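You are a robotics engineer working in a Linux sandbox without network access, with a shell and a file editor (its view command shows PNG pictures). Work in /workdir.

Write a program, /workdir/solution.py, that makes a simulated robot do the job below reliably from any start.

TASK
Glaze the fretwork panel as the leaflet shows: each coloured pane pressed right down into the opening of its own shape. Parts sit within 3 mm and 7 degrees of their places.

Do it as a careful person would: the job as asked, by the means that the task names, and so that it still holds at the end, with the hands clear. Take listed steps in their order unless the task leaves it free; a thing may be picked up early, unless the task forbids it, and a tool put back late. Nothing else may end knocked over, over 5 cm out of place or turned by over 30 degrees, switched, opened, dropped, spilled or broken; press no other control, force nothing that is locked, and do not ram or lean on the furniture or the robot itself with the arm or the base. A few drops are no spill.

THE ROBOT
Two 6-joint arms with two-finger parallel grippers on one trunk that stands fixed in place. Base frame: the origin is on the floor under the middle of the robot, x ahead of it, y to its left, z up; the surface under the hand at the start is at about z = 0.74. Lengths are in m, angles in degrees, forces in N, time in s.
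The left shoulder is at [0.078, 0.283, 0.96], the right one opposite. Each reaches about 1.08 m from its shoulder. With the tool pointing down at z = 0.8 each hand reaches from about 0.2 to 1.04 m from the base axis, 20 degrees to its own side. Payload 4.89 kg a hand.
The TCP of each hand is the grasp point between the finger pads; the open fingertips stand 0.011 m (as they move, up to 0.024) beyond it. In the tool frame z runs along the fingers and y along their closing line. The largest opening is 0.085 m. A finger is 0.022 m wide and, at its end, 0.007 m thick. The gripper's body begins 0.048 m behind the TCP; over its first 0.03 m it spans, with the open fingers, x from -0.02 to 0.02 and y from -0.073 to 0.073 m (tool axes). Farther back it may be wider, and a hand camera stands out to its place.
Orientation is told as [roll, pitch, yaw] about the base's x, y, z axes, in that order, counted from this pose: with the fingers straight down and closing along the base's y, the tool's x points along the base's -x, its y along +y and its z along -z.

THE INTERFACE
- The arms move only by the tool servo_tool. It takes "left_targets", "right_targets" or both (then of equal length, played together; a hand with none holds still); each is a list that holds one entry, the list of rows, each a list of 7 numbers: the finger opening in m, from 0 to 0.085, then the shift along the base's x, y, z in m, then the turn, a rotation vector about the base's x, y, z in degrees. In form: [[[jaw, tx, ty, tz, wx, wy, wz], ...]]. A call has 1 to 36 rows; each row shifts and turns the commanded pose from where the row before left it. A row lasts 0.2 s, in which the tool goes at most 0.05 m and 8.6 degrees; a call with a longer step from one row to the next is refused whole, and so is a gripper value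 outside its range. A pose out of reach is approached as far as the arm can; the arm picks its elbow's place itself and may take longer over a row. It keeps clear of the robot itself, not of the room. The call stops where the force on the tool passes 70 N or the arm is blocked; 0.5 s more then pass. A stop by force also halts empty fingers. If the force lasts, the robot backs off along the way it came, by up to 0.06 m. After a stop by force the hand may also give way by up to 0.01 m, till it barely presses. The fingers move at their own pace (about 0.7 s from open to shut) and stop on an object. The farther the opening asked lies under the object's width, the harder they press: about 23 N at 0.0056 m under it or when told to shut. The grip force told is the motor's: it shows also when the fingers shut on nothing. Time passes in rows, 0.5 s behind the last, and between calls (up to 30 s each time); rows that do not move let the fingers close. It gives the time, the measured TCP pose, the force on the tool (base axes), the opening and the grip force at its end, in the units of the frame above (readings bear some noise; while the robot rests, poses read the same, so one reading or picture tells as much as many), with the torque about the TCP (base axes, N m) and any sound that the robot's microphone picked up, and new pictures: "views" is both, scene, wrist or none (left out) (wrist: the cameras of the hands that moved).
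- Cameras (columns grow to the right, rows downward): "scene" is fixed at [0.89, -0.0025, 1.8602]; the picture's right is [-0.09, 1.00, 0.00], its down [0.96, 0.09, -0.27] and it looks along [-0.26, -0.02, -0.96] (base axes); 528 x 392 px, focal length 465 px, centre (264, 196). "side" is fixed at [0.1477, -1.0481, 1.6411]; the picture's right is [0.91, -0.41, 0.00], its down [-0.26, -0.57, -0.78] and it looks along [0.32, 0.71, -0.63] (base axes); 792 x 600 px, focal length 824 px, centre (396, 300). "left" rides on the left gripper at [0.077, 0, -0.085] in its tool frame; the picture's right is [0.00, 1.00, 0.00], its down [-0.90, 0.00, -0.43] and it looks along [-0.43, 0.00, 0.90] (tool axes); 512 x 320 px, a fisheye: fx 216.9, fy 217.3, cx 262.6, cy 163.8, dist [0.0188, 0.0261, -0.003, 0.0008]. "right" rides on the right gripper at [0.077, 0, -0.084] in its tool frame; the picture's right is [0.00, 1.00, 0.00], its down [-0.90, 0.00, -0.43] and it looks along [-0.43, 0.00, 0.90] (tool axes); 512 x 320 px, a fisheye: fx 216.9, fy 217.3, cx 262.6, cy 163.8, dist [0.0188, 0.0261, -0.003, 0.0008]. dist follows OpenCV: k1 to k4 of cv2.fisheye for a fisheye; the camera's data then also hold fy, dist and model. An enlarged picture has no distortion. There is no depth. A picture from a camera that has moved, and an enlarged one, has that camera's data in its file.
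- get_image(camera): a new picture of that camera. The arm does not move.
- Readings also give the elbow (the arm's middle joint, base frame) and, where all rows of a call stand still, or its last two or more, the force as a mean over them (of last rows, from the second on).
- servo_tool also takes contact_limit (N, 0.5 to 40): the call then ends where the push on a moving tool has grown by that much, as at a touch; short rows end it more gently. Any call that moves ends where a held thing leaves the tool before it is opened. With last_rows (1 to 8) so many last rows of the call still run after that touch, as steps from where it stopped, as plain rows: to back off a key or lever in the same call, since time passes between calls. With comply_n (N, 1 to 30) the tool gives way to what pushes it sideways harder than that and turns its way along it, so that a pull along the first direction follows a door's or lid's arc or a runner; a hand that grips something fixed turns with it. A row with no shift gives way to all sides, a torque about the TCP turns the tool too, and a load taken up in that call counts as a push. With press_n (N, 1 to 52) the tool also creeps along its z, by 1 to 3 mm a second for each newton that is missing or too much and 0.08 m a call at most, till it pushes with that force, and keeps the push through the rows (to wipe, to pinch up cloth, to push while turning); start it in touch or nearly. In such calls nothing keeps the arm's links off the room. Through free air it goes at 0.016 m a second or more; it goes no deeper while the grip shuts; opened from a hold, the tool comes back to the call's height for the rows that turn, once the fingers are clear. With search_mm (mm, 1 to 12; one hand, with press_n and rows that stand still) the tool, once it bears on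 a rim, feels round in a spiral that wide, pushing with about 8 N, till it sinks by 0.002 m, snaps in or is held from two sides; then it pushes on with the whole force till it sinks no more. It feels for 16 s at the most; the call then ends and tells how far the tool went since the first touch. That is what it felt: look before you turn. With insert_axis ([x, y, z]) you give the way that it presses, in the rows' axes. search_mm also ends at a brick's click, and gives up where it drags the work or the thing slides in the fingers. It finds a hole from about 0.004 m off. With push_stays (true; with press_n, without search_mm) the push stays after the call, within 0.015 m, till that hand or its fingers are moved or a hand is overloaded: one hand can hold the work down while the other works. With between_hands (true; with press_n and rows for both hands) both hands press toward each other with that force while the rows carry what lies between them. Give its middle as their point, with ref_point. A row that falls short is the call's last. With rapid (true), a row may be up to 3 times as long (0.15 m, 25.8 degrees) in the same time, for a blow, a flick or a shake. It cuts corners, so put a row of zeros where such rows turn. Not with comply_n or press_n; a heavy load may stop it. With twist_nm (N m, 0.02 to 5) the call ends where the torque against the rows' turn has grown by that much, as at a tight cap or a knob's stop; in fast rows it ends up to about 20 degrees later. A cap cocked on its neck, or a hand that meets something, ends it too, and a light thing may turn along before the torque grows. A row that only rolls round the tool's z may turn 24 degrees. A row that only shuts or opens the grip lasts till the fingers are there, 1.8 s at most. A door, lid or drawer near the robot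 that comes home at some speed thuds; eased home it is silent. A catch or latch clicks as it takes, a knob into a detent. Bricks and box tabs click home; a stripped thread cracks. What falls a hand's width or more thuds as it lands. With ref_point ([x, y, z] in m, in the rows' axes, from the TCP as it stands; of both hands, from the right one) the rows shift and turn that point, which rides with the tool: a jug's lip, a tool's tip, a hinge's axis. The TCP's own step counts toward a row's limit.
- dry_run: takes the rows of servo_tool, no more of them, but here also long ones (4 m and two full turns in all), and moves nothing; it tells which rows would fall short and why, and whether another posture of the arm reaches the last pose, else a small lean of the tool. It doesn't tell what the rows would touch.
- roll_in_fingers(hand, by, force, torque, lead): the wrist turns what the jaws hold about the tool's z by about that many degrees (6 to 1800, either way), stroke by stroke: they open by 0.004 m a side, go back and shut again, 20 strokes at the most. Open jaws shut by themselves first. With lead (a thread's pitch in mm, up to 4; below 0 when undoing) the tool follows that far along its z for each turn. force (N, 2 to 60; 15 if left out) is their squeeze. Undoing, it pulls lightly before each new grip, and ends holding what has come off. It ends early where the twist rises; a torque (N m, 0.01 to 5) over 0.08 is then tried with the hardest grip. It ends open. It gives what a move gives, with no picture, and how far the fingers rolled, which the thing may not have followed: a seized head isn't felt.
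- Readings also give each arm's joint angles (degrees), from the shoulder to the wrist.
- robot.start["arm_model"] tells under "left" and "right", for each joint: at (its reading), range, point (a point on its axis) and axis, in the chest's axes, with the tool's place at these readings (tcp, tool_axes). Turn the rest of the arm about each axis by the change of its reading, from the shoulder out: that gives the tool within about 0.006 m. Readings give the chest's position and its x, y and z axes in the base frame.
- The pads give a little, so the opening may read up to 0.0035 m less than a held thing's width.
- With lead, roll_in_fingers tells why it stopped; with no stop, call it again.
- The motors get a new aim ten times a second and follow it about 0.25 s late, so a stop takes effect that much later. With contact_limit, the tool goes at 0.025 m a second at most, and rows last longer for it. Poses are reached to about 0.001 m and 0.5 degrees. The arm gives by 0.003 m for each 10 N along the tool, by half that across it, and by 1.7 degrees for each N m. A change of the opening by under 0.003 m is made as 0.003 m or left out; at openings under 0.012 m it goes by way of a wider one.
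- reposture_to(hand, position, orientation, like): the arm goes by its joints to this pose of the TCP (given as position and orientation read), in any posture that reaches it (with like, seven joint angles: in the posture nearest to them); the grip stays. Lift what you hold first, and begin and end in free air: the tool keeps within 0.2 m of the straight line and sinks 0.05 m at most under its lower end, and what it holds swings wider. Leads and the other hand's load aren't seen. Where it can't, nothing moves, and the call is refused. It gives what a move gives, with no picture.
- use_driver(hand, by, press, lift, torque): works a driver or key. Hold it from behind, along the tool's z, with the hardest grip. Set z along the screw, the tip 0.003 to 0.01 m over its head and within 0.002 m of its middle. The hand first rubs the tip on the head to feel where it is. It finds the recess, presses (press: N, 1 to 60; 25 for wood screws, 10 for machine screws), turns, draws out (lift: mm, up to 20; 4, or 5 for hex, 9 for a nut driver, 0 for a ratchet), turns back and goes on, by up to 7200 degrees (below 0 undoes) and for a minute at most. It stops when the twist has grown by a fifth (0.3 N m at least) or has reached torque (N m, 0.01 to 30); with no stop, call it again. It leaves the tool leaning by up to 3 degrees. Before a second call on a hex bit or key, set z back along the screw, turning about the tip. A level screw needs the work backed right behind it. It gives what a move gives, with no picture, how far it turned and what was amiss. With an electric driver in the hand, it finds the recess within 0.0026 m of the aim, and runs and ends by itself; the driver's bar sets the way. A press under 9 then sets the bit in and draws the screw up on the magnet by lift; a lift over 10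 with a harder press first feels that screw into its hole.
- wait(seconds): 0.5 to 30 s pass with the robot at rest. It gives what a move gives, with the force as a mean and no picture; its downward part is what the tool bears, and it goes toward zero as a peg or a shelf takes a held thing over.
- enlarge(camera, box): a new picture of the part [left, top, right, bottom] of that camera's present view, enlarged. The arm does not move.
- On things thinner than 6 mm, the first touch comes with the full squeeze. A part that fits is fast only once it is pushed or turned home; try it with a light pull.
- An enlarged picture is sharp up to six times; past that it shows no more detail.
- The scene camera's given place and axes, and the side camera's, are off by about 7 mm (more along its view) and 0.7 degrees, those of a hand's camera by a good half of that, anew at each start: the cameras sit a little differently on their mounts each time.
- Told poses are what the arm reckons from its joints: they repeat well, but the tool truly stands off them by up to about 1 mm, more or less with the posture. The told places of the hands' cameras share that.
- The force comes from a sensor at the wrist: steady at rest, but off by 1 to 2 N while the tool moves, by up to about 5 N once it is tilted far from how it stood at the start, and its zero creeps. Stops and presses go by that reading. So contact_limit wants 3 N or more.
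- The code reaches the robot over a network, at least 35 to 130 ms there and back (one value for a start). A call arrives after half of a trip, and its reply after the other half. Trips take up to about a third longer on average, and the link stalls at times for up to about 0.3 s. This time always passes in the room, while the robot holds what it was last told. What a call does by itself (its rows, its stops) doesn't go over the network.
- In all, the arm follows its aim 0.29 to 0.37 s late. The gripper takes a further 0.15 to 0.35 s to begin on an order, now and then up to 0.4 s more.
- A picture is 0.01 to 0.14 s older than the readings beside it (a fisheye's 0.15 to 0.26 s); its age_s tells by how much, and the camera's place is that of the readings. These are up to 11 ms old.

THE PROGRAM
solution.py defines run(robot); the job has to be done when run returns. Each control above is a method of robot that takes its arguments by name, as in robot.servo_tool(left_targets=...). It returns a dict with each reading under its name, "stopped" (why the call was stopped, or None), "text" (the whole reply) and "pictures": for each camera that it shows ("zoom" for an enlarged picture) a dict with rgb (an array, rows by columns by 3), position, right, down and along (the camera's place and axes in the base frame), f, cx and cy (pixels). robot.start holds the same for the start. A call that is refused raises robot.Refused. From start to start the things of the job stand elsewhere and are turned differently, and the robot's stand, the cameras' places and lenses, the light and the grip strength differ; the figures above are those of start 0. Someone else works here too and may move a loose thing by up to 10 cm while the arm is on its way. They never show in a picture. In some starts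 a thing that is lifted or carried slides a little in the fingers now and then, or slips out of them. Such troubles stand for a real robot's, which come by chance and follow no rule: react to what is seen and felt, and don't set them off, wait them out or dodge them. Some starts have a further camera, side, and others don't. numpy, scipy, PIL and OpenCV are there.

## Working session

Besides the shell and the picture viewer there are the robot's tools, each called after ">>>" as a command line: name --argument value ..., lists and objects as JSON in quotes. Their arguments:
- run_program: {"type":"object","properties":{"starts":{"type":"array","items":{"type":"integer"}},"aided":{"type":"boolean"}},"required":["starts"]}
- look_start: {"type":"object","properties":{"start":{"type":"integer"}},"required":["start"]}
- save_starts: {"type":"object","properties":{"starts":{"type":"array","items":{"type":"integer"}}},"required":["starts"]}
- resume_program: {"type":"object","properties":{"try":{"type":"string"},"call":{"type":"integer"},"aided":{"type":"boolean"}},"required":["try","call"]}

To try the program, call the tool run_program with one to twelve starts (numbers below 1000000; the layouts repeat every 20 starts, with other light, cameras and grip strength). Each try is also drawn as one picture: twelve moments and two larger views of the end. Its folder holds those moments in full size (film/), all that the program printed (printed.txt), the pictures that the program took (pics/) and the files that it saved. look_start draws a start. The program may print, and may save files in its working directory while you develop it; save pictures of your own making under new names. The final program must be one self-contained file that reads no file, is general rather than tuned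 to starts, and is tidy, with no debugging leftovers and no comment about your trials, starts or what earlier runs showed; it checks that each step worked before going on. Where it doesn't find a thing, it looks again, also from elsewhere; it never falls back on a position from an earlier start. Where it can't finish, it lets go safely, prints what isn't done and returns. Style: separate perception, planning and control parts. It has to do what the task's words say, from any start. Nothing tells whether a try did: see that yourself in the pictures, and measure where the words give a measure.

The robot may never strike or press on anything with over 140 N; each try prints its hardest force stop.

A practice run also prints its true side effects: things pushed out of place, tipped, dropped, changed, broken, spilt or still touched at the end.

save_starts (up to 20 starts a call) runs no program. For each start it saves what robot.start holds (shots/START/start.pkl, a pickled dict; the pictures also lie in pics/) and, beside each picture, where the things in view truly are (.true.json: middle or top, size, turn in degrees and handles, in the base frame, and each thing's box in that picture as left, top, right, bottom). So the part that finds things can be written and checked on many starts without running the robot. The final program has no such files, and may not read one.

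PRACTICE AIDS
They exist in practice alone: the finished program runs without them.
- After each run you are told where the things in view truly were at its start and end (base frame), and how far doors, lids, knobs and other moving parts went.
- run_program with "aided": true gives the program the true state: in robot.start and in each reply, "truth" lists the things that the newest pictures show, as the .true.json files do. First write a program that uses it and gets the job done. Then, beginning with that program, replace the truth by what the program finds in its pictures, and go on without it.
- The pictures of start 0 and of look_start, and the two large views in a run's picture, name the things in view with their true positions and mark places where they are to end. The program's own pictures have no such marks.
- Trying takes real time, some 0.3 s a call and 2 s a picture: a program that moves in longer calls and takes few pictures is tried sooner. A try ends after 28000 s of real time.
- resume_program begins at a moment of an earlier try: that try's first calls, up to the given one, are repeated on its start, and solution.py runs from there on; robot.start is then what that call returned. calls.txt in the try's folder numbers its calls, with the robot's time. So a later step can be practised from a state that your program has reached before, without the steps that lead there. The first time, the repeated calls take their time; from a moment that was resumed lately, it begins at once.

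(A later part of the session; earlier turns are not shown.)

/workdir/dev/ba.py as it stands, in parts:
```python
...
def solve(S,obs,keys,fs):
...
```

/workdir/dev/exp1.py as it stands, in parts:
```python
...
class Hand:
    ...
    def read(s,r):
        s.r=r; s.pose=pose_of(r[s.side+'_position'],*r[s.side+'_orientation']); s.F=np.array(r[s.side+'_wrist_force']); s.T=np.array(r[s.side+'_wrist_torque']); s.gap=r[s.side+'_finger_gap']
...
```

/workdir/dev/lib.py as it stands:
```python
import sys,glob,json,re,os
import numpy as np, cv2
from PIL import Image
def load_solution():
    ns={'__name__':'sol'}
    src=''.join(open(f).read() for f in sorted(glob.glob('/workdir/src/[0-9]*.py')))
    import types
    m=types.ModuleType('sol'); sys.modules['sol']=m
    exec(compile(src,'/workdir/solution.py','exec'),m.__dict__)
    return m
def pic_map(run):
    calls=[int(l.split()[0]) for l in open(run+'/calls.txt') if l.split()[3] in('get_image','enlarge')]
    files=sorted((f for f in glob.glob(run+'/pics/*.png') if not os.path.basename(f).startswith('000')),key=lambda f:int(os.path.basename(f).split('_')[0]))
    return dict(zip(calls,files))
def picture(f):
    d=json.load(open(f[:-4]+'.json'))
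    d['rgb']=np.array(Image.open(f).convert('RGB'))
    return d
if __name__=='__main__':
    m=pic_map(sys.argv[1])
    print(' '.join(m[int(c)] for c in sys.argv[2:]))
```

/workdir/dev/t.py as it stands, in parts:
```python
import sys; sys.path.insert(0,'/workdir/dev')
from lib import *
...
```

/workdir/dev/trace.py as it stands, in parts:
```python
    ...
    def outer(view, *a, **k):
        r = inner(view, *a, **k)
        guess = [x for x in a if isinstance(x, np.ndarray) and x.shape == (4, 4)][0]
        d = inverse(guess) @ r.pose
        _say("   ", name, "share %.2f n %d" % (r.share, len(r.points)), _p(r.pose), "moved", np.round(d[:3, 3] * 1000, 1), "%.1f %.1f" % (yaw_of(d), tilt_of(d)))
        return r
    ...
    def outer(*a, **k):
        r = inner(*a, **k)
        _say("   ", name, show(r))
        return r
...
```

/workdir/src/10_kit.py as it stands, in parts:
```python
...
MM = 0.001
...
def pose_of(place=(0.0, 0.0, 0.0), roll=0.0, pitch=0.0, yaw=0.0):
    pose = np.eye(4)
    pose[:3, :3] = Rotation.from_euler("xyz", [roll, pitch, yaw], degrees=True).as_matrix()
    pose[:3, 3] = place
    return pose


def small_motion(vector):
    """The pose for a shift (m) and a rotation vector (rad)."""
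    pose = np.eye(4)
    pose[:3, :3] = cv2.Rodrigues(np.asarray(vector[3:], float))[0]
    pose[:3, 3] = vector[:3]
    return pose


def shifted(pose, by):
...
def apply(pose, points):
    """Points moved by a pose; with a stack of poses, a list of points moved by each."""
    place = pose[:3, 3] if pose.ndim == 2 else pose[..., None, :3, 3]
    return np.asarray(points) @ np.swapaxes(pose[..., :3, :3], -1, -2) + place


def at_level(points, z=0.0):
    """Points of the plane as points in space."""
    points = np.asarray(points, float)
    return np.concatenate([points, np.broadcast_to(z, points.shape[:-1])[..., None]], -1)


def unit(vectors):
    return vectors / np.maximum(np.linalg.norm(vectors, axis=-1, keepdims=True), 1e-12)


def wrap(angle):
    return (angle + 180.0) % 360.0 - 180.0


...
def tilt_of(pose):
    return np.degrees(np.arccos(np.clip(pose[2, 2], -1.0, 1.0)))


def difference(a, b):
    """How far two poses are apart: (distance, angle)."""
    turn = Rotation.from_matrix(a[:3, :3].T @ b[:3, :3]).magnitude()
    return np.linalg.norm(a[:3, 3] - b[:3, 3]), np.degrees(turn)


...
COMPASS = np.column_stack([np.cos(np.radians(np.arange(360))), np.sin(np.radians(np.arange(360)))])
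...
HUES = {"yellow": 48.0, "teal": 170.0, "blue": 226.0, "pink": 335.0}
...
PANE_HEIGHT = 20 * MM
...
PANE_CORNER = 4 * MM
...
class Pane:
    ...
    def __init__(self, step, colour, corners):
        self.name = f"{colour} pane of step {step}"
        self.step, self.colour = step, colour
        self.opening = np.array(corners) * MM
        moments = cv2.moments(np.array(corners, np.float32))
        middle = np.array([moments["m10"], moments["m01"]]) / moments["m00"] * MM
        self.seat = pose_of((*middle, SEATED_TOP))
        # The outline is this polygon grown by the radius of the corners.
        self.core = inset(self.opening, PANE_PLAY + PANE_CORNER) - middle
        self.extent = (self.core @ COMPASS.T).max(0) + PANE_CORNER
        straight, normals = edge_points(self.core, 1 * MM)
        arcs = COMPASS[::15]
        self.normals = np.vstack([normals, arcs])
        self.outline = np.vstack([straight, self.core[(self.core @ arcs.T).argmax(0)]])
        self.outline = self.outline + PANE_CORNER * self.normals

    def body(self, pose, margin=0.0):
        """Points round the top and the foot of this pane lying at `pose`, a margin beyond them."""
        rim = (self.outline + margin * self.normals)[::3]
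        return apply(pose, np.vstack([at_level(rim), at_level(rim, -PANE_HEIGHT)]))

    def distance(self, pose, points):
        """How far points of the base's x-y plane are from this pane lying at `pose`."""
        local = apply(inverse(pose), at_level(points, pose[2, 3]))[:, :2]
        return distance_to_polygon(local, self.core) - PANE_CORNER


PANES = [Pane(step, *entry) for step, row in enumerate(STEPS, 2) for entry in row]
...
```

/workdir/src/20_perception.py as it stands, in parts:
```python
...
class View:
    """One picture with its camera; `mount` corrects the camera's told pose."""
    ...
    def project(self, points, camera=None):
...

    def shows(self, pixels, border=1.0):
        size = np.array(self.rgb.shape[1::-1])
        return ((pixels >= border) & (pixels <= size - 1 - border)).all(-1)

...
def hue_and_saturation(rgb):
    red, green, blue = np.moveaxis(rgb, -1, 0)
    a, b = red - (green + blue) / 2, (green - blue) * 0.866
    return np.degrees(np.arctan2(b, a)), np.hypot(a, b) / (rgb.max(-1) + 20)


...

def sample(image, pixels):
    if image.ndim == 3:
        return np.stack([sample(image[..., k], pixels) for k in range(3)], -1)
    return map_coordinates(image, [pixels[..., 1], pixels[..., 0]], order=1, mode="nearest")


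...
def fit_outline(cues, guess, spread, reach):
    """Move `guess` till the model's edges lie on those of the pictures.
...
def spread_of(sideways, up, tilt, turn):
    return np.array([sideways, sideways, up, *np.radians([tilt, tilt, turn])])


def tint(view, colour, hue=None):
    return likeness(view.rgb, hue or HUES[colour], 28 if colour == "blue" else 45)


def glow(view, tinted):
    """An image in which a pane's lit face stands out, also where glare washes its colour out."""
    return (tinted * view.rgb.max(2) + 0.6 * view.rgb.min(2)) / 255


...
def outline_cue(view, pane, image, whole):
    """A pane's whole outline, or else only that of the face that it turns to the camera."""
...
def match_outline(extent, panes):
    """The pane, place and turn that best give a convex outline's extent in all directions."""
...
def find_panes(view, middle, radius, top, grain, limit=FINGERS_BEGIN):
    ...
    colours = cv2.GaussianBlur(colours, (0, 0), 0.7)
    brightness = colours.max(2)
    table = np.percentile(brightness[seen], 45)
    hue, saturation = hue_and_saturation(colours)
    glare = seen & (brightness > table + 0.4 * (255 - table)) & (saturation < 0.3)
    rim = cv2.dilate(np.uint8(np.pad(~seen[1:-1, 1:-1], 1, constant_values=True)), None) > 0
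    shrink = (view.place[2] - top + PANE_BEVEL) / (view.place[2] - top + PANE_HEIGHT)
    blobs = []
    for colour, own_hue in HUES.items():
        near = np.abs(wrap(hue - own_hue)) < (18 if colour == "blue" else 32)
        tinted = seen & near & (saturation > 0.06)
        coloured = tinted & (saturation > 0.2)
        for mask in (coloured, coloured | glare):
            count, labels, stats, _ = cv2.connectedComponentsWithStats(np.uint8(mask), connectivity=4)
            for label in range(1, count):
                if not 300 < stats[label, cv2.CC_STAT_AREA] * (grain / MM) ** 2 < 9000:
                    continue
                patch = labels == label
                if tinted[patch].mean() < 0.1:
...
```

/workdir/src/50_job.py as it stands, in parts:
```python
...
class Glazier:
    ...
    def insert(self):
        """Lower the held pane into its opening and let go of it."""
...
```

>>> run_program --starts '[101,102,103]' --aided true

```text
start 101: the program ran to its end; ended at 672 s after 317 calls; force stops 0; side effects: none; picture: runs/010_start101/film.png
truly, at the start (base frame, m): fretwork panel middle [0.659, 0.061, 0.752], turned -85.0 degrees; blue pane middle [0.625, -0.164, 0.75], turned -148.0 degrees; yellow pane middle [0.686, -0.257, 0.75], turned -45.0 degrees; teal pane middle [0.367, -0.251, 0.75], turned 126.0 degrees; pink pane middle [0.516, 0.401, 0.75], turned -73.0 degrees; teal pane middle [0.584, -0.257, 0.75], turned -89.0 degrees; pink pane middle [0.409, 0.437, 0.75], turned -87.0 degrees; blue pane middle [0.758, -0.158, 0.75], turned 1.0 degrees; yellow pane middle [0.449, -0.346, 0.75], turned -122.0 degrees; yellow pane middle [0.521, 0.29, 0.75], turned -34.0 degrees; blue pane middle [0.622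, 0.374, 0.75], turned -61.0 degrees; pink pane middle [0.734, 0.374, 0.75], turned -107.0 degrees; teal pane middle [0.756, 0.284, 0.75], turned -152.0 degrees; pink pane middle [0.68, -0.393, 0.75], turned 11.0 degrees; teal pane middle [0.671, 0.473, 0.75], turned -117.0 degrees; yellow pane middle [0.627, 0.28, 0.75], turned -123.0 degrees
truly, at the end (base frame, m): fretwork panel middle [0.659, 0.06, 0.752], turned -85.0 degrees; blue pane middle [0.731, 0.26, 0.75], turned -118.0 degrees; yellow pane middle [0.661, -0.204, 0.75], turned -51.0 degrees; teal pane middle [0.366, -0.25, 0.75], turned 125.0 degrees; pink pane middle [0.562, 0.243, 0.754], turned 77.0 degrees; teal pane middle [0.605, 0.232, 0.762], turned -97.0 degrees; pink pane middle [0.42, -0.241, 0.75], turned -69.0 degrees; blue pane middle [0.631, 0.017, 0.773], turned 75.0 degrees; yellow pane middle [0.463, -0.293, 0.75], turned -126.0 degrees; yellow pane middle [0.723, -0.112, 0.769], turned 11.0 degrees; blue pane middle [0.805, -0.114, 0.768], turned -154.0 degrees; pink pane middle [0.696, 0.021, 0.771], turned 103.0 degrees; teal pane middle [0.684, 0.092, 0.773], turned -162.0 degrees; pink pane middle [0.734, 0.184, 0.766], turned -85.0 degrees; teal pane middle [0.735, 0.117, 0.766], turned -85.0 degrees; yellow pane middle [0.738, 0.046, 0.766], turned -85.0 degrees
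yellow pane of step 4 the fingers met something on their way down
teal pane of step 5 the fingers met something on their way down

start 102: the program ran to its end; ended at 678 s after 318 calls; force stops 0; side effects: none; picture: runs/010_start102/film.png
truly, at the start (base frame, m): fretwork panel middle [0.76, -0.146, 0.752], turned -92.0 degrees; blue pane middle [0.778, -0.368, 0.75], turned -143.0 degrees; yellow pane middle [1.009, -0.422, 0.75], turned -9.0 degrees; teal pane middle [0.614, -0.392, 0.75], turned -121.0 degrees; pink pane middle [0.547, 0.14, 0.75], turned -129.0 degrees; teal pane middle [0.804, -0.481, 0.75], turned -77.0 degrees; pink pane middle [0.694, 0.3, 0.75], turned 68.0 degrees; blue pane middle [0.919, -0.382, 0.75], turned -12.0 degrees; yellow pane middle [0.663, -0.575, 0.75], turned -95.0 degrees; yellow pane middle [0.645, 0.069, 0.75], turned -47.0 degrees; blue pane middle [0.795, 0.167, 0.75], turned -75.0 degrees; pink pane middle [0.912, 0.192, 0.75], turned -115.0 degrees; teal pane middle [0.869, 0.083, 0.75], turned -171.0 degrees; pink pane middle [0.794, -0.584, 0.75], turned -89.0 degrees; teal pane middle [0.853, 0.3, 0.75], turned -98.0 degrees; yellow pane middle [0.787, 0.065, 0.75], turned -120.0 degrees
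truly, at the end (base frame, m): fretwork panel middle [0.76, -0.146, 0.752], turned -92.0 degrees; blue pane middle [0.778, -0.369, 0.75], turned -143.0 degrees; yellow pane middle [0.818, -0.278, 0.781], turned -51.0 degrees; teal pane middle [0.668, -0.29, 0.783], turned -120.0 degrees; pink pane middle [0.706, -0.324, 0.754], turned 108.0 degrees; teal pane middle [0.768, -0.332, 0.792], turned -69.0 degrees; pink pane middle [0.658, -0.189, 0.774], turned 72.0 degrees; blue pane middle [0.762, -0.365, 0.77], turned 13.0 degrees; yellow pane middle [0.663, -0.319, 0.762], turned -45.0 degrees; yellow pane middle [0.643, 0.075, 0.75], turned -51.0 degrees; blue pane middle [0.805, -0.042, 0.77], turned -87.0 degrees; pink pane middle [0.668, 0.021, 0.761], turned 162.0 degrees; teal pane middle [0.757, -0.283, 0.774], turned -161.0 degrees; pink pane middle [0.849, -0.032, 0.766], turned -92.0 degrees; teal pane middle [0.843, -0.099, 0.766], turned -92.0 degrees; yellow pane middle [0.837, -0.17, 0.766], turned -91.0 degrees
blue pane of step 5 it isn't where it was

start 103: the program ran to its end; ended at 701 s after 367 calls; force stops 0; side effects: none; picture: runs/010_start103/film.png
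truly, at the start (base frame, m): fretwork panel middle [0.763, 0.019, 0.752], turned -89.0 degrees; blue pane middle [0.749, -0.202, 0.75], turned -129.0 degrees; yellow pane middle [0.938, -0.313, 0.75], turned -107.0 degrees; teal pane middle [0.532, -0.282, 0.75], turned 0.0 degrees; pink pane middle [0.605, 0.336, 0.75], turned -54.0 degrees; teal pane middle [0.771, -0.307, 0.75], turned -80.0 degrees; pink pane middle [0.693, 0.446, 0.75], turned -69.0 degrees; blue pane middle [0.852, -0.235, 0.75], turned -13.0 degrees; yellow pane middle [0.692, -0.403, 0.75], turned -152.0 degrees; yellow pane middle [0.615, 0.244, 0.75], turned -58.0 degrees; blue pane middle [0.76, 0.344, 0.75], turned -74.0 degrees; pink pane middle [0.876, 0.327, 0.75], turned -90.0 degrees; teal pane middle [0.879, 0.242, 0.75], turned -149.0 degrees; pink pane middle [0.847, -0.343, 0.75], turned -135.0 degrees; teal pane middle [0.859, 0.438, 0.75], turned -124.0 degrees; yellow pane middle [0.767, 0.231, 0.75], turned -118.0 degrees
truly, at the end (base frame, m): fretwork panel middle [0.763, 0.019, 0.752], turned -89.0 degrees; blue pane middle [0.746, -0.206, 0.75], turned -132.0 degrees; yellow pane middle [0.738, -0.087, 0.774], turned -123.0 degrees; teal pane middle [0.532, -0.277, 0.75], turned -1.0 degrees; pink pane middle [0.732, 0.252, 0.75], turned 31.0 degrees; teal pane middle [0.592, -0.286, 0.75], turned -98.0 degrees; pink pane middle [0.782, -0.154, 0.75], turned -18.0 degrees; blue pane middle [0.512, -0.321, 0.759], turned 0.0 degrees; yellow pane middle [0.839, -0.023, 0.786], turned -148.0 degrees; yellow pane middle [0.805, 0.127, 0.766], turned -89.0 degrees; blue pane middle [0.783, 0.057, 0.766], turned -88.0 degrees; pink pane middle [0.797, -0.022, 0.766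], turned -88.0 degrees; teal pane middle [0.799, -0.093, 0.766], turned -89.0 degrees; pink pane middle [0.846, 0.139, 0.766], turned -89.0 degrees; teal pane middle [0.843, 0.071, 0.766], turned -89.0 degrees; yellow pane middle [0.841, 0.001, 0.766], turned -88.0 degrees
The blue pane of step 2: the fingers didn't shut on it.
The blue pane of step 2: stopped in row 4 (right hand): the held thing left the tool; the commanded pose is now the measured one.
The pink pane of step 2: stopped in row 8 (right hand): the held thing left the tool; the commanded pose is now the measured one.
The pink pane of step 2: it has slid too far in the fingers.
teal pane of step 4 stopped in row 7 (right hand): the held thing left the tool; the commanded pose is now the measured one
teal pane of step 5 the fingers met something on their way down
blue pane of step 5 the fingers met something on their way down
```

```bash
cd /workdir; ls runs/010_start10*/*.pkl | wc -l; python - <<'E'
import pickle,glob,cv2,numpy as np
ims=[]
for f in sorted(glob.glob('runs/010_start10*/drop*.pkl')):
    d=pickle.load(open(f,'rb'))
    im=cv2.resize(np.array(d['pics'][-1]['rgb'])[:,:,::-1],(240,240),interpolation=cv2.INTER_AREA).copy()
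    cv2.putText(im,f[14:].replace('drop','')[:-4]+' #%d n%d'%(d['pane'],len(d['pics'])),(3,14),0,0.5,(0,255,255),1); ims.append(im)
while len(ims)%6: ims.append(0*ims[0])
cv2.imwrite('/tmp/a.png',np.vstack([np.hstack(ims[i:i+6]) for i in range(0,len(ims),6)]))
print(str(d['truth'])[:1500])
E
```

```text
25
[{'name': 'fretwork panel', 'centre': [0.763, 0.019, 0.752], 'size': [0.302, 0.242, 0.024], 'yaw': -89.0, 'tilt': 0, 'foot_top_z': [0.74, 0.764]}, {'name': 'blue pane', 'centre': [0.746, -0.206, 0.75], 'size': [0.072, 0.046, 0.02], 'yaw': -132.0, 'tilt': 0, 'foot_top_z': [0.74, 0.76]}, {'name': 'yellow pane', 'centre': [0.738, -0.087, 0.774], 'size': [0.06, 0.047, 0.02], 'yaw': -123.0, 'tilt': 13, 'foot_top_z': [0.756, 0.792]}, {'name': 'teal pane', 'centre': [0.532, -0.277, 0.75], 'size': [0.064, 0.04, 0.02], 'yaw': -1.0, 'tilt': 0, 'foot_top_z': [0.74, 0.76]}, {'name': 'pink pane', 'centre': [0.732, 0.252, 0.75], 'size': [0.035, 0.034, 0.02], 'yaw': 31.0, 'tilt': 180, 'foot_top_z': [0.74, 0.76]}, {'name': 'teal pane', 'centre': [0.592, -0.286, 0.75], 'size': [0.068, 0.055, 0.02], 'yaw': -98.0, 'tilt': 0, 'foot_top_z': [0.74, 0.76]}, {'name': 'pink pane', 'centre': [0.782, -0.154, 0.75], 'size': [0.065, 0.046, 0.02], 'yaw': -18.0, 'tilt': 0, 'foot_top_z': [0.74, 0.76]}, {'name': 'blue pane', 'centre': [0.512, -0.321, 0.759], 'size': [0.048, 0.051, 0.02], 'yaw': 0.0, 'tilt': 25, 'foot_top_z': [0.739, 0.779]}, {'name': 'yellow pane', 'centre': [0.839, -0.023, 0.786], 'size': [0.044, 0.061, 0.02], 'yaw': -148.0, 'tilt': 0, 'foot_top_z': [0.776, 0.796]}, {'name': 'yellow pane', 'centre': [0.805, 0.127, 0.766], 'size': [0.06, 0.055, 0.02], 'yaw': -89.0, 'tilt': 0, 'foot_top_z': [0.756, 0.776]}, {'name': 'blue pane', 'centre': [0.783, 0.057, 0.766], 'size': [0.06, 0.049, 0.02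], 'y
```

View /tmp/a.png

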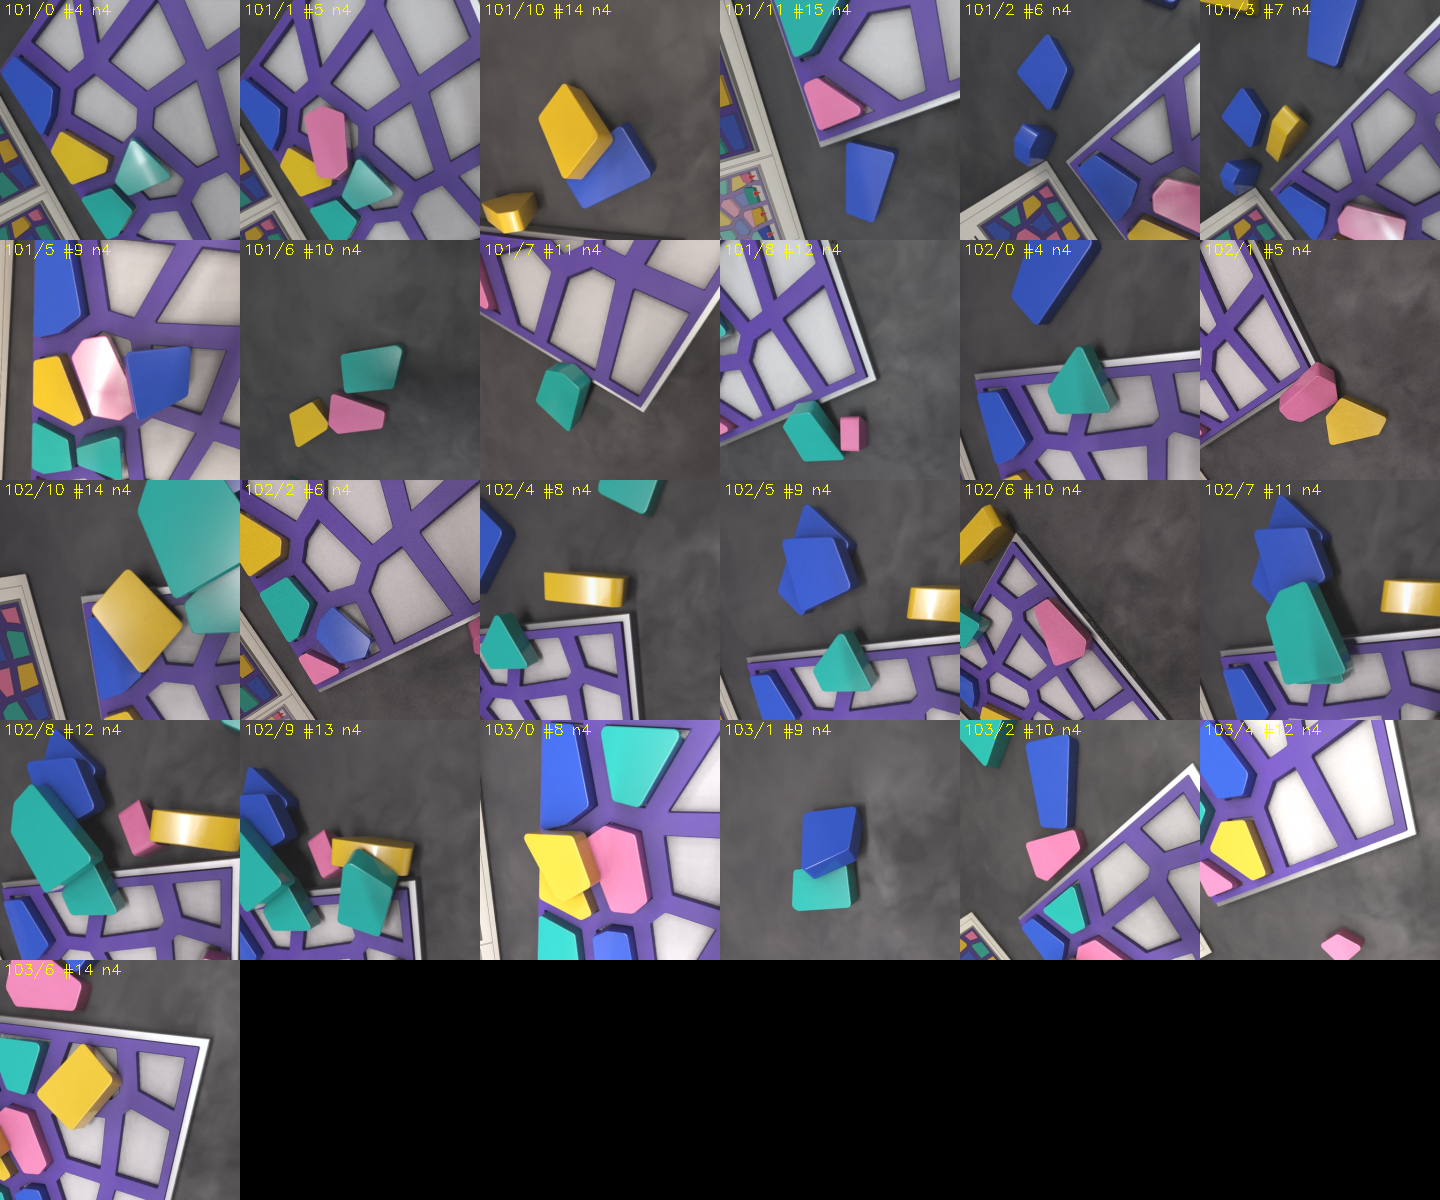

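```bash
cd /workdir; python - <<'E'
import pickle,glob,numpy as np
for f in sorted(glob.glob('runs/010_start10*/drop*.pkl')):
    d=pickle.load(open(f,'rb'))
    sizes={}
    t=min(d['truth'],key=lambda t:np.linalg.norm(np.array(t['centre'][:2])-d['target'][:2])+10*(t['name'].split()[0]!=['blue','yellow','teal','pink','teal','pink','blue','yellow','yellow','blue','pink','teal','pink','teal','yellow','blue'][d['pane']]))
    print(f[14:],d['pane'],t['name'],t['centre'],t['size'],'tilt',t['tilt'],'off %.0f'%(1000*np.linalg.norm(np.array(t['centre'][:2])-d['target'][:2])))
E
grep -B6 -A3 "left the tool;\|slid too" runs/010_start103/trace.txt | grep -v "^  [a-z]" | cut -c1-200 | head -70
```

```text
101/drop0.pkl 4 teal pane [0.686, 0.089, 0.774] [0.045, 0.052, 0.02] tilt 15 off 32
101/drop1.pkl 5 pink pane [0.696, 0.038, 0.777] [0.067, 0.06, 0.02] tilt 21 off 24
101/drop10.pkl 14 yellow pane [0.649, -0.191, 0.761] [0.06, 0.047, 0.02] tilt 25 off 15
101/drop11.pkl 15 blue pane [0.731, 0.26, 0.75] [0.072, 0.046, 0.02] tilt 0 off 34
101/drop2.pkl 6 blue pane [0.805, -0.114, 0.768] [0.06, 0.049, 0.02] tilt 90 off 41
101/drop3.pkl 7 yellow pane [0.723, -0.112, 0.769] [0.06, 0.055, 0.02] tilt 90 off 32
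101/drop5.pkl 9 blue pane [0.654, 0.01, 0.777] [0.048, 0.051, 0.02] tilt 26 off 59
101/drop6.pkl 10 pink pane [0.42, -0.242, 0.75] [0.065, 0.046, 0.02] tilt 0 off 42
101/drop7.pkl 11 teal pane [0.605, 0.232, 0.762] [0.068, 0.055, 0.02] tilt 24 off 16
101/drop8.pkl 12 pink pane [0.562, 0.243, 0.754] [0.035, 0.034, 0.02] tilt 90 off 43
102/drop0.pkl 4 teal pane [0.757, -0.279, 0.774] [0.045, 0.052, 0.02] tilt 0 off 4
102/drop1.pkl 5 pink pane [0.668, 0.021, 0.761] [0.067, 0.06, 0.02] tilt 41 off 2
102/drop10.pkl 14 yellow pane [0.818, -0.278, 0.781] [0.06, 0.047, 0.02] tilt 20 off 21
102/drop2.pkl 6 blue pane [0.805, -0.042, 0.77] [0.06, 0.049, 0.02] tilt 12 off 1
102/drop4.pkl 8 yellow pane [0.663, -0.317, 0.762] [0.044, 0.061, 0.02] tilt 90 off 34
102/drop5.pkl 9 blue pane [0.76, -0.362, 0.77] [0.048, 0.051, 0.02] tilt 180 off 54
102/drop6.pkl 10 pink pane [0.658, -0.189, 0.774] [0.065, 0.046, 0.02] tilt 0 off 7
102/drop7.pkl 11 teal pane [0.749, -0.308, 0.792] [0.068, 0.055, 0.02] tilt 6 off 5
102/drop8.pkl 12 pink pane [0.706, -0.324, 0.754] [0.035, 0.034, 0.02] tilt 90 off 37
102/drop9.pkl 13 teal pane [0.668, -0.29, 0.783] [0.064, 0.04, 0.02] tilt 24 off 19
103/drop0.pkl 8 yellow pane [0.839, -0.023, 0.786] [0.044, 0.061, 0.02] tilt 0 off 1
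103/drop1.pkl 9 blue pane [0.512, -0.317, 0.762] [0.048, 0.051, 0.02] tilt 34 off 28
103/drop2.pkl 10 pink pane [0.782, -0.154, 0.75] [0.065, 0.046, 0.02] tilt 0 off 17
103/drop4.pkl 12 pink pane [0.732, 0.252, 0.75] [0.035, 0.034, 0.02] tilt 180 off 84
103/drop6.pkl 14 yellow pane [0.738, -0.087, 0.774] [0.06, 0.047, 0.02] tilt 13 off 18
      call 48 r rows 10 cl None t 96.4 [0.6739, -0.2133, 0.8275] [0.2, 0.1, -10.8] F [0.5, 0.1, 0.7] gap 0.0853
      call 49 enlarge {'camera': 'right', 'box': [212, 90, 308, 213]}
      call 50 r rows 5 cl None t 98.2 [0.6735, -0.2127, 0.8019] [0.2, 0.0, -11.2] F [0.2, 0.4, 0.5] gap 0.0601
      call 51 r rows 9 cl 5 t 100.7 [0.6722, -0.2128, 0.7723] [0.2, 0.1, -11.2] F [0.2, -1.1, 0.3] gap 0.0601
      call 52 r rows 5 cl None t 102.9 [0.6722, -0.2128, 0.7726] [0.0, -0.1, -11.3] F [0.6, -0.3, 0.3] gap 0.0437
      call 53 r rows 4 cl None t 104.2 [0.6724, -0.2127, 0.8213] [-0.2, -0.1, -11.3] F [0.9, -0.1, -1.1] gap 0.0323 stopped in row 4 (right hand): the held thing left the tool; the commanded pose is n
  SETBACK in pick stopped in row 4 (right hand): the held thing left the tool; the commanded pose is now the measured one
      call 54 r rows 4 cl None t 105.7 [0.6724, -0.2127, 0.8214] [-0.3, 0.0, -11.3] F [0.7, 0.1, -1.2] gap 0.0
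      call 55 r rows 2 cl None t 106.7 [0.672, -0.2126, 0.8383] [-0.3, 0.0, -11.3] F [0.5, -1.0, -0.7] gap 0.0
--
      call 122 enlarge {'camera': 'right', 'box': [221, 159, 304, 243]}
      call 123 r rows 5 cl None t 234.8 [0.8488, -0.3459, 0.8044] [-0.1, 21.9, 132.5] F [0.5, -0.2, 1.1] gap 0.054
      call 124 r rows 9 cl 5 t 237.3 [0.849, -0.3459, 0.7742] [-0.1, 21.9, 132.5] F [-0.3, -0.5, 0.7] gap 0.054
      call 125 r rows 5 cl None t 239.5 [0.849, -0.3459, 0.7744] [-0.1, 21.9, 132.5] F [0.3, -0.3, 1.0] gap 0.038
      call 126 r rows 4 cl None t 241.0 [0.8489, -0.3458, 0.822] [-0.1, 21.9, 132.5] F [0.7, 0.2, 0.1] gap 0.038
      call 127 r rows 16 cl None t 243.0 [0.8069, -0.0811, 0.8217] [0.3, 22.0, 158.0] F [-0.4, -1.1, 1.2] gap 0.0 stopped in row 8 (right hand): the held thing left the tool; the commanded pose is now
  SETBACK in insert stopped in row 8 (right hand): the held thing left the tool; the commanded pose is now the measured one
      call 128 r rows 4 cl None t 244.5 [0.8068, -0.081, 0.822] [0.1, 22.0, 158.0] F [0.0, -1.3, 1.2] gap 0.0
      call 129 r rows 2 cl None t 245.6 [0.8068, -0.081, 0.8377] [0.1, 22.0, 158.0] F [0.3, -0.9, 0.9] gap 0.0
--
      call 140 l rows 13 cl None t 273.7 [0.787, 0.2144, 0.8216] [0.4, 32.0, 131.9] F [1.0, -1.0, 0.1] gap 0.0336
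      call 141 enlarge {'camera': 'left', 'box': [150, 35, 372, 159]}
    fit_panel share 0.99 n 351 (0.7630 0.0196 0.7634 y-88.7 t0.0) moved [0.9 0.2 0.2] -0.1 0.0
      call 142 l rows 6 cl None t 275.9 [0.8451, 0.1539, 0.8224] [0.2, 32.2, 131.6] F [0.7, -0.8, 0.1] gap 0.0336
      call 143 enlarge {'camera': 'left', 'box': [211, 137, 309, 265]}
    fit_held_pane share 0.83 n 113 (0.8503 0.1364 0.8031 y-86.8 t27.8) moved [ 5.6  0.1 -5.3] 1.8 27.7
  SETBACK in insert it has slid too far in the fingers
      call 144 r rows 4 cl None t 279.5 [0.4195, -0.5503, 1.0797] [0.2, 0.0, -19.8] F [0.8, -0.4, -0.2] gap 0.0853
      call 145 l rows 4 cl None t 280.9 [0.8451, 0.1539, 0.8224] [0.2, 32.2, 131.6] F [0.7, -0.7, 0.2] gap 0.0336
--
      call 308 r rows 16 cl None t 592.0 [0.7725, -0.3081, 0.8214] [-0.2, 0.1, 9.1] F [0.2, -0.3, 0.5] gap 0.0848
      call 309 enlarge {'camera': 'right', 'box': [198, 108, 329, 213]}
      call 310 r rows 5 cl None t 593.8 [0.7716, -0.3078, 0.7978] [0.1, -0.3, 9.6] F [0.7, -0.6, -0.4] gap 0.0848
      call 311 r rows 9 cl 5 t 596.2 [0.7733, -0.3081, 0.7657] [-0.1, 0.2, 9.6] F [0.5, -1.0, 0.3] gap 0.0848
      call 312 r rows 5 cl None t 598.3 [0.7733, -0.308, 0.7659] [-0.1, 0.2, 9.6] F [0.4, -1.1, 0.4] gap 0.068
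      call 313 r rows 4 cl None t 599.8 [0.7727, -0.3079, 0.8145] [-0.1, 0.2, 9.6] F [1.1, 0.4, -1.2] gap 0.068
      call 314 r rows 7 cl None t 601.8 [0.5447, -0.2823, 0.8141] [0.3, 0.3, -12.5] F [1.6, -0.4, 0.3] gap 0.0336 stopped in row 7 (right hand): the held thing left the tool; the commanded pose is now
      call 315 r rows 4 cl None t 603.3 [0.5448, -0.2825, 0.8141] [0.3, 0.3, -12.5] F [0.9, -0.6, 0.5] gap 0.0
      call 316 r rows 3 cl None t 604.6 [0.5446, -0.2825, 0.8381] [0.3, 0.3, -12.5] F [1.5, -0.3, 0.0] gap 0.0
```

```bash
cd /workdir; python - <<'E'
s=open('src/10_kit.py').read()
old=s[s.index("        self.outline = np.vstack([straight"):s.index("    def distance(self, pose, points):")]
new='''        self.outline = np.vstack([straight, self.core[(self.core @ arcs.T).argmax(0)]])
        self.outline = self.outline + PANE_CORNER * self.normals

    def body(self, pose, margin=0.0):
        """Points round the corners of this pane's top and foot at `pose`, a margin beyond them."""
        ways = COMPASS[::24]
        rim = self.core[(self.core @ ways.T).argmax(0)] + (PANE_CORNER + margin) * ways
        return apply(pose, np.vstack([at_level(rim), at_level(rim, -PANE_HEIGHT)]))

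'''
s=s.replace(old,new)
s=s.replace('''def small_motion(vector):
    """The pose for a shift (m) and a rotation vector (rad)."""
    pose = np.eye(4)
    pose[:3, :3] = cv2.Rodrigues(np.asarray(vector[3:], float))[0]
    pose[:3, 3] = vector[:3]
    return pose
''','''def small_motion(vector):
    """The pose for a shift (m) and a rotation vector (rad); for a stack of them, a stack."""
    vector = np.asarray(vector, float)
    pose = np.tile(np.eye(4), (*vector.shape[:-1], 1, 1))
    pose[..., :3, :3] = Rotation.from_rotvec(vector[..., 3:]).as_matrix()
    pose[..., :3, 3] = vector[..., :3]
    return pose
''')
open('src/10_kit.py','w').write(s)
s=open('src/20_perception.py').read()
s=s.rstrip('\n')+'''


# ---- Finding a pane that has fallen, however it lies -----------------------------------

def colour_mask(view, colour):
    hue, saturation = hue_and_saturation(cv2.GaussianBlur(view.rgb, (0, 0), 1.0))
    return np.uint8(is_hue(hue, colour) & (saturation > 0.16))


def stray_patches(view, colour, known):
    """Patches of a colour that none of the `known` panes accounts for, as lists of pixels."""
    mask = colour_mask(view, colour)
    for pane, pose in known.items():
        if pane.colour == colour:
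            outline = np.clip(view.project(pane.body(pose, 3 * MM)), -5000, 5000)
            cv2.fillConvexPoly(mask, cv2.convexHull(np.int32(outline)), 0)
    count, labels = cv2.connectedComponents(cv2.morphologyEx(mask, cv2.MORPH_OPEN, np.ones((5, 5))))
    return [np.argwhere(labels == label)[:, ::-1] for label in range(1, count)]


class Silhouette:
    """What one picture tells of a stray pane's outline."""

    def __init__(self, view, colour, patch, place):
        self.view, self.sight = view, view.sight(patch.mean(0))
        self.pixel_size = np.linalg.norm(place - view.place) / view.focal[0]
        hull = cv2.convexHull(np.int32(patch))[:, 0]
        self.extent = (hull @ COMPASS[::24].T).max(0)
        own = cv2.fillConvexPoly(colour_mask(view, colour), hull, 1)
        self.outside = cv2.distanceTransform(1 - own, cv2.DIST_L2, 3)

    def misfit(self, bodies):
        """How far each body reaches out of its colour, or leaves some of the patch uncovered."""
        pixels = self.view.project(bodies)
        columns, rows = np.moveaxis(np.int32(np.clip(pixels, 0, np.array(self.outside.shape[::-1]) - 1)), -1, 0)
        uncovered = np.maximum(0, self.extent - (pixels @ COMPASS[::24].T).max(1))
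        return sum(np.log1p((miss * self.pixel_size / (2 * MM)) ** 2).mean(1)
                   for miss in (self.outside[rows, columns], uncovered))


def likely_poses(silhouettes, pane, table):
    """The distinct poses that best give the silhouettes, found by trial and selection."""
    across = [np.eye(3) - np.outer(one.sight, one.sight) for one in silhouettes]
    middle = np.linalg.solve(sum(across), sum(a @ one.view.place for a, one in zip(across, silhouettes)))
    to_top = pose_of((0, 0, PANE_HEIGHT / 2))

    def misfit(poses):
        bodies = pane.body(poses @ to_top)
        sunk = np.maximum(0, table - bodies[..., 2].min(1) - 2 * MM) / (2 * MM)
        return sum(one.misfit(bodies) for one in silhouettes) + sunk

    chance = np.random.default_rng(0)
    turns = Rotation.from_quat(chance.normal(size=(6000, 4))).as_rotvec()
    poses = small_motion(np.hstack([chance.normal(middle, 3 * MM, turns.shape), turns]))
    costs = misfit(poses)
    for kept, scale in zip(np.geomspace(400, 60, 16).astype(int), np.geomspace(1, 0.1, 16)):
        poses = poses[np.argsort(costs)[:kept]]
        steps = chance.normal(size=(kept * 12, 6)) * scale * spread_of(4 * MM, 4 * MM, 8, 8)
        steps[::12] = 0
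        trials = poses[:, None] @ small_motion(steps).reshape(kept, 12, 4, 4)
        costs = misfit(trials.reshape(-1, 4, 4)).reshape(kept, 12)
        poses, costs = trials[np.arange(kept), costs.argmin(1)], costs.min(1)
    distinct = []
    for pose in poses[np.argsort(costs)]:
        if all(distance > 5 * MM or angle > 12 for distance, angle in (difference(pose, other) for other in distinct)):
            distinct.append(pose)
    return [pose @ to_top for pose in distinct[:8]]


def fit_stray(views, pane, place, known, table):
    """Fit the pose of a pane that lies near `place` to pictures from several sides."""
    silhouettes = []
    for view in views:
        middle = view.project(place)
        patches = stray_patches(view, pane.colour, known)
        if patches:
            patch = max(patches, key=lambda patch: np.exp(-np.linalg.norm(patch - middle, axis=1) / 60).sum())
            silhouettes.append(Silhouette(view, pane.colour, patch, place))
    if len(silhouettes) < 2:
        return None
    tints = [(view, tint(view, pane.colour)) for view in views]
    cues = ([outline_cue(view, pane, image, True) for view, image in tints]
            + [outline_cue(view, pane, glow(view, image), False) for view, image in tints])
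    fits = [fit_outline(cues, pose, spread_of(3 * MM, 3 * MM, 5, 5), 4 * MM)
            for pose in likely_poses(silhouettes, pane, table)]
    return fits


'''
s=s.replace('''def sample(image, pixels):''','''def is_hue(hue, colour):
    return np.abs(wrap(hue - HUES[colour])) < (18 if colour == "blue" else 32)


def sample(image, pixels):''')
s=s.replace('''    for colour, own_hue in HUES.items():
        near = np.abs(wrap(hue - own_hue)) < (18 if colour == "blue" else 32)
        tinted = seen & near & (saturation > 0.06)''','''    for colour in HUES:
        tinted = seen & is_hue(hue, colour) & (saturation > 0.06)''')
s=s.replace('''    def shows(self, pixels''','''    def sight(self, pixel):
        """The direction in which a pixel of an enlarged picture looks."""
        return self.camera[:3, :3] @ unit(np.append((pixel - self.centre) / self.focal, 1.0))

    def shows(self, pixels''')
open('src/20_perception.py','w').write(s)
E
cat > dev/stray_test.py <<'E'
import sys,pickle,time; sys.path.insert(0,'/workdir/dev')
from lib import *
S=load_solution(); globals().update(vars(S))
ims=[]
for run in sorted(glob.glob('runs/010_start10*')):
    extra={}
    for f in sorted(glob.glob(run+'/drop*.pkl'),key=lambda f:int(f.split('drop')[1][:-4])):
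        d=pickle.load(open(f,'rb')); pane=PANES[d['pane']]
        views=[View(p,d['mount']) for p in d['pics']]
        known={PANES[k]:T for k,T in d['known'].items()}; known.update(extra)
        t=min(d['truth'],key=lambda t:np.linalg.norm(np.array(t['centre'][:2])-d['target'][:2])+10*(t['name'].split()[0]!=pane.colour))
        t0=time.time()
        fits=fit_stray(views,pane,np.array([*t['centre'][:2],0.77])+(0.008,-0.008,0),known,0.74)
        fits=fits if isinstance(fits,list) else [fits]
        b=max(fits,key=lambda f:f.share); extra[pane]=b.pose
        c=apply(b.pose,np.array([0,0,-0.01]))
        others=[f for f in fits if difference(f.pose,b.pose)[1]>10]
        print(f[14:],d['pane'],'true tilt',t['tilt'],'got %.0f'%tilt_of(b.pose),'err',np.round((c-t['centre'])*1000),'share %.2f rank %d'%(b.share,[f is b for f in fits].index(True)),'other',['%.2f/%.0f'%(f.share,tilt_of(f.pose)) for f in sorted(others,key=lambda f:-f.share)[:2]],'%.1fs'%(time.time()-t0))
        v=views[-1]; im=np.uint8(np.clip(v.rgb,0,255))[:,:,::-1].copy()
        for z,col in((0,(255,255,255)),(-0.02,(0,0,255))):
            for p in v.project(apply(b.pose,at_level(pane.outline[::3],z))): cv2.circle(im,tuple(np.int32(p)),2,col,-1)
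        im=cv2.resize(im,(240,240),interpolation=cv2.INTER_AREA); cv2.putText(im,f[14:].replace('drop','')[:-4],(3,14),0,0.5,(0,255,255),1); ims.append(im)
while len(ims)%6: ims.append(0*ims[0])
cv2.imwrite('/tmp/a.png',np.vstack([np.hstack(ims[i:i+6]) for i in range(0,len(ims),6)]))
E
python dev/stray_test.py
```

```text
101/drop0.pkl 4 true tilt 15 got 15 err [-4. -2. -1.] share 0.63 rank 5 other ['0.57/162', '0.56/169'] 2.0s
101/drop1.pkl 5 true tilt 21 got 21 err [-3. -2. -2.] share 0.72 rank 3 other ['0.28/140', '0.26/28'] 1.8s
101/drop2.pkl 6 true tilt 90 got 91 err [-1. -0.  0.] share 0.62 rank 0 other ['0.36/91', '0.30/92'] 1.5s
101/drop3.pkl 7 true tilt 90 got 91 err [-5. -1. -4.] share 0.53 rank 0 other ['0.27/88', '0.17/87'] 1.3s
101/drop5.pkl 9 true tilt 26 got 27 err [ 3. -5. -0.] share 0.71 rank 0 other [] 1.6s
101/drop6.pkl 10 true tilt 0 got 0 err [-1. -4.  1.] share 0.72 rank 1 other ['0.47/180'] 1.2s
101/drop7.pkl 11 true tilt 24 got 24 err [ 4.  1. -1.] share 0.90 rank 1 other ['0.44/153'] 1.3s
101/drop8.pkl 12 true tilt 90 got 88 err [0. 1. 2.] share 0.52 rank 0 other ['0.39/92', '0.39/92'] 1.7s
101/drop10.pkl 14 true tilt 25 got 24 err [-1. -3.  1.] share 0.68 rank 1 other ['0.48/154', '0.48/154'] 1.9s
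101/drop11.pkl 15 true tilt 0 got 1 err [-4. -1. -0.] share 0.90 rank 1 other ['0.65/179'] 1.4s
102/drop0.pkl 4 true tilt 0 got 1 err [-3. -1. -1.] share 0.66 rank 2 other ['0.63/179', '0.63/179'] 1.6s
102/drop1.pkl 5 true tilt 41 got 40 err [-1.  2. -1.] share 0.78 rank 0 other ['0.43/13', '0.43/12'] 1.9s
102/drop2.pkl 6 true tilt 12 got 12 err [1. 0. 1.] share 0.77 rank 5 other ['0.38/28'] 1.9s
102/drop4.pkl 8 true tilt 90 got 88 err [-1.  0.  1.] share 0.33 rank 0 other ['0.28/94', '0.27/88'] 1.7s
102/drop5.pkl 9 true tilt 180 got 100 err [-11.   9.  24.] share 0.21 rank 3 other ['0.20/35', '0.15/147'] 2.0s
102/drop6.pkl 10 true tilt 0 got 1 err [4. 2. 0.] share 0.74 rank 5 other ['0.48/19', '0.48/19'] 2.2s
102/drop7.pkl 11 true tilt 6 got 6 err [1. 3. 1.] share 0.69 rank 1 other ['0.43/46', '0.43/46'] 2.3s
102/drop8.pkl 12 true tilt 90 got 85 err [1. 2. 2.] share 0.22 rank 0 other ['0.21/95', '0.20/95'] 1.5s
102/drop9.pkl 13 true tilt 24 got 24 err [ 2.  1. -0.] share 0.59 rank 2 other ['0.29/23', '0.25/22'] 2.3s
102/drop10.pkl 14 true tilt 20 got 21 err [-1.  0. -1.] share 0.78 rank 6 other ['0.28/22'] 2.4s
103/drop0.pkl 8 true tilt 0 got 2 err [-1.  1.  0.] share 0.56 rank 0 other ['0.21/27'] 1.9s
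103/drop1.pkl 9 true tilt 34 got 35 err [-1. -4. -2.] share 0.88 rank 3 other ['0.57/145', '0.57/145'] 1.4s
103/drop2.pkl 10 true tilt 0 got 0 err [ 3. -3.  1.] share 0.76 rank 0 other ['0.51/179'] 1.2s
103/drop4.pkl 12 true tilt 180 got 180 err [1. 2. 1.] share 0.82 rank 0 other ['0.43/2', '0.43/1'] 1.6s
103/drop6.pkl 14 true tilt 13 got 13 err [-2.  1.  0.] share 0.84 rank 0 other ['0.38/27', '0.37/160'] 1.9s
```

View /tmp/a.png

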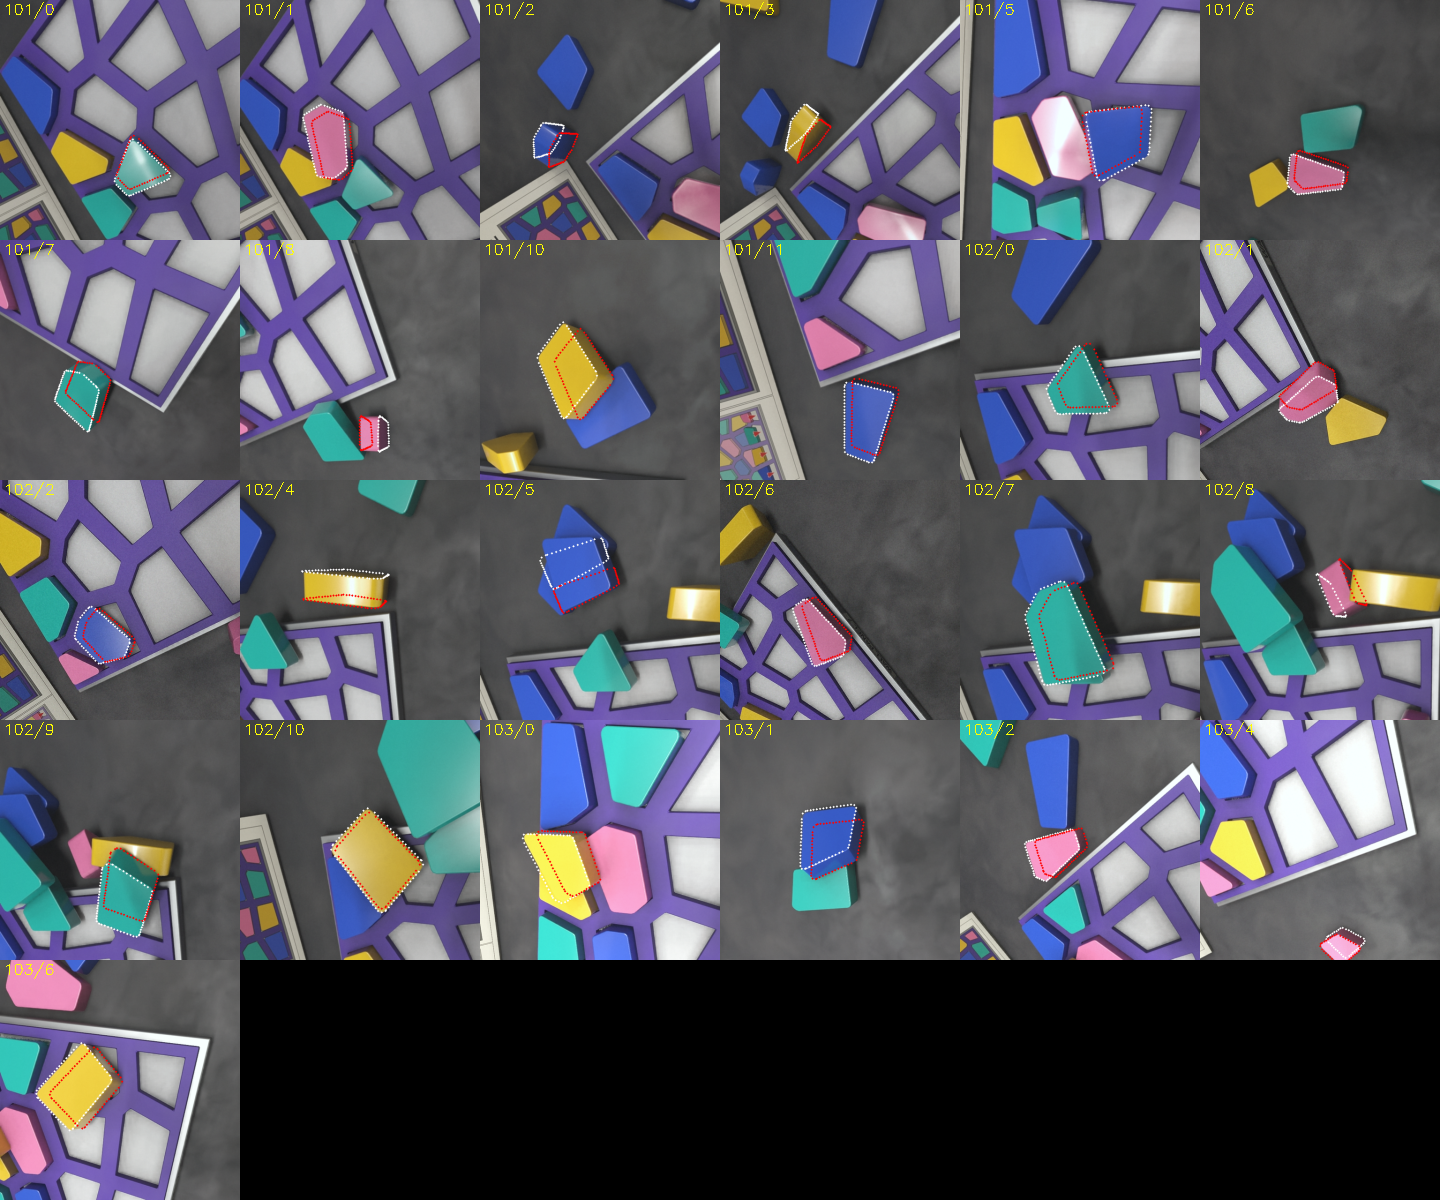

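```bash
cd /workdir; cat > dev/t.py <<'E'
import sys,pickle; sys.path.insert(0,'/workdir/dev')
from lib import *
S=load_solution(); globals().update(vars(S))
for k,p in enumerate(PANES):
    ext=p.extent[(-np.arange(360))%360]
    m,_,place,yaw=match_outline(ext,[p])
    rest=ext-np.roll(p.extent,yaw)-COMPASS@place
    print(k,p.name,'mirror rms %.2f max %.2f'%(m*1000,np.abs(rest).max()*1000))
ims=[]
for f in ('103/drop4','103/drop2','102/drop4','101/drop3'):
    d=pickle.load(open('runs/010_start'+f+'.pkl','rb'))
    for p in d['pics']:
        v=View(p,d['mount']); pane=PANES[d['pane']]
        t=min(d['truth'],key=lambda t:np.linalg.norm(np.array(t['centre'][:2])-d['target'][:2])+10*(t['name'].split()[0]!=pane.colour))
        c=v.project(np.array(t['centre']))
        ims.append(cv2.resize(cv2.getRectSubPix(np.array(p['rgb'])[:,:,::-1].copy(),(200,200),tuple(map(float,c))),(300,300),interpolation=cv2.INTER_CUBIC))
cv2.imwrite('/tmp/a.png',np.vstack([np.hstack(ims[i:i+4]) for i in range(0,len(ims),4)]))
E
python dev/t.py
```

```text
0 blue pane of step 2 mirror rms 3.08 max 8.66
1 yellow pane of step 2 mirror rms 2.31 max 4.52
2 teal pane of step 2 mirror rms 1.89 max 4.85
3 pink pane of step 2 mirror rms 1.19 max 2.92
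4 teal pane of step 3 mirror rms 0.40 max 1.24
5 pink pane of step 3 mirror rms 1.84 max 5.28
6 blue pane of step 3 mirror rms 1.46 max 3.97
7 yellow pane of step 3 mirror rms 2.60 max 7.36
8 yellow pane of step 4 mirror rms 3.23 max 7.90
9 blue pane of step 4 mirror rms 1.37 max 3.58
10 pink pane of step 4 mirror rms 1.21 max 3.38
11 teal pane of step 4 mirror rms 2.21 max 5.77
12 pink pane of step 5 mirror rms 0.50 max 1.53
13 teal pane of step 5 mirror rms 3.10 max 7.86
14 yellow pane of step 5 mirror rms 2.35 max 4.94
15 blue pane of step 5 mirror rms 1.50 max 2.83
```

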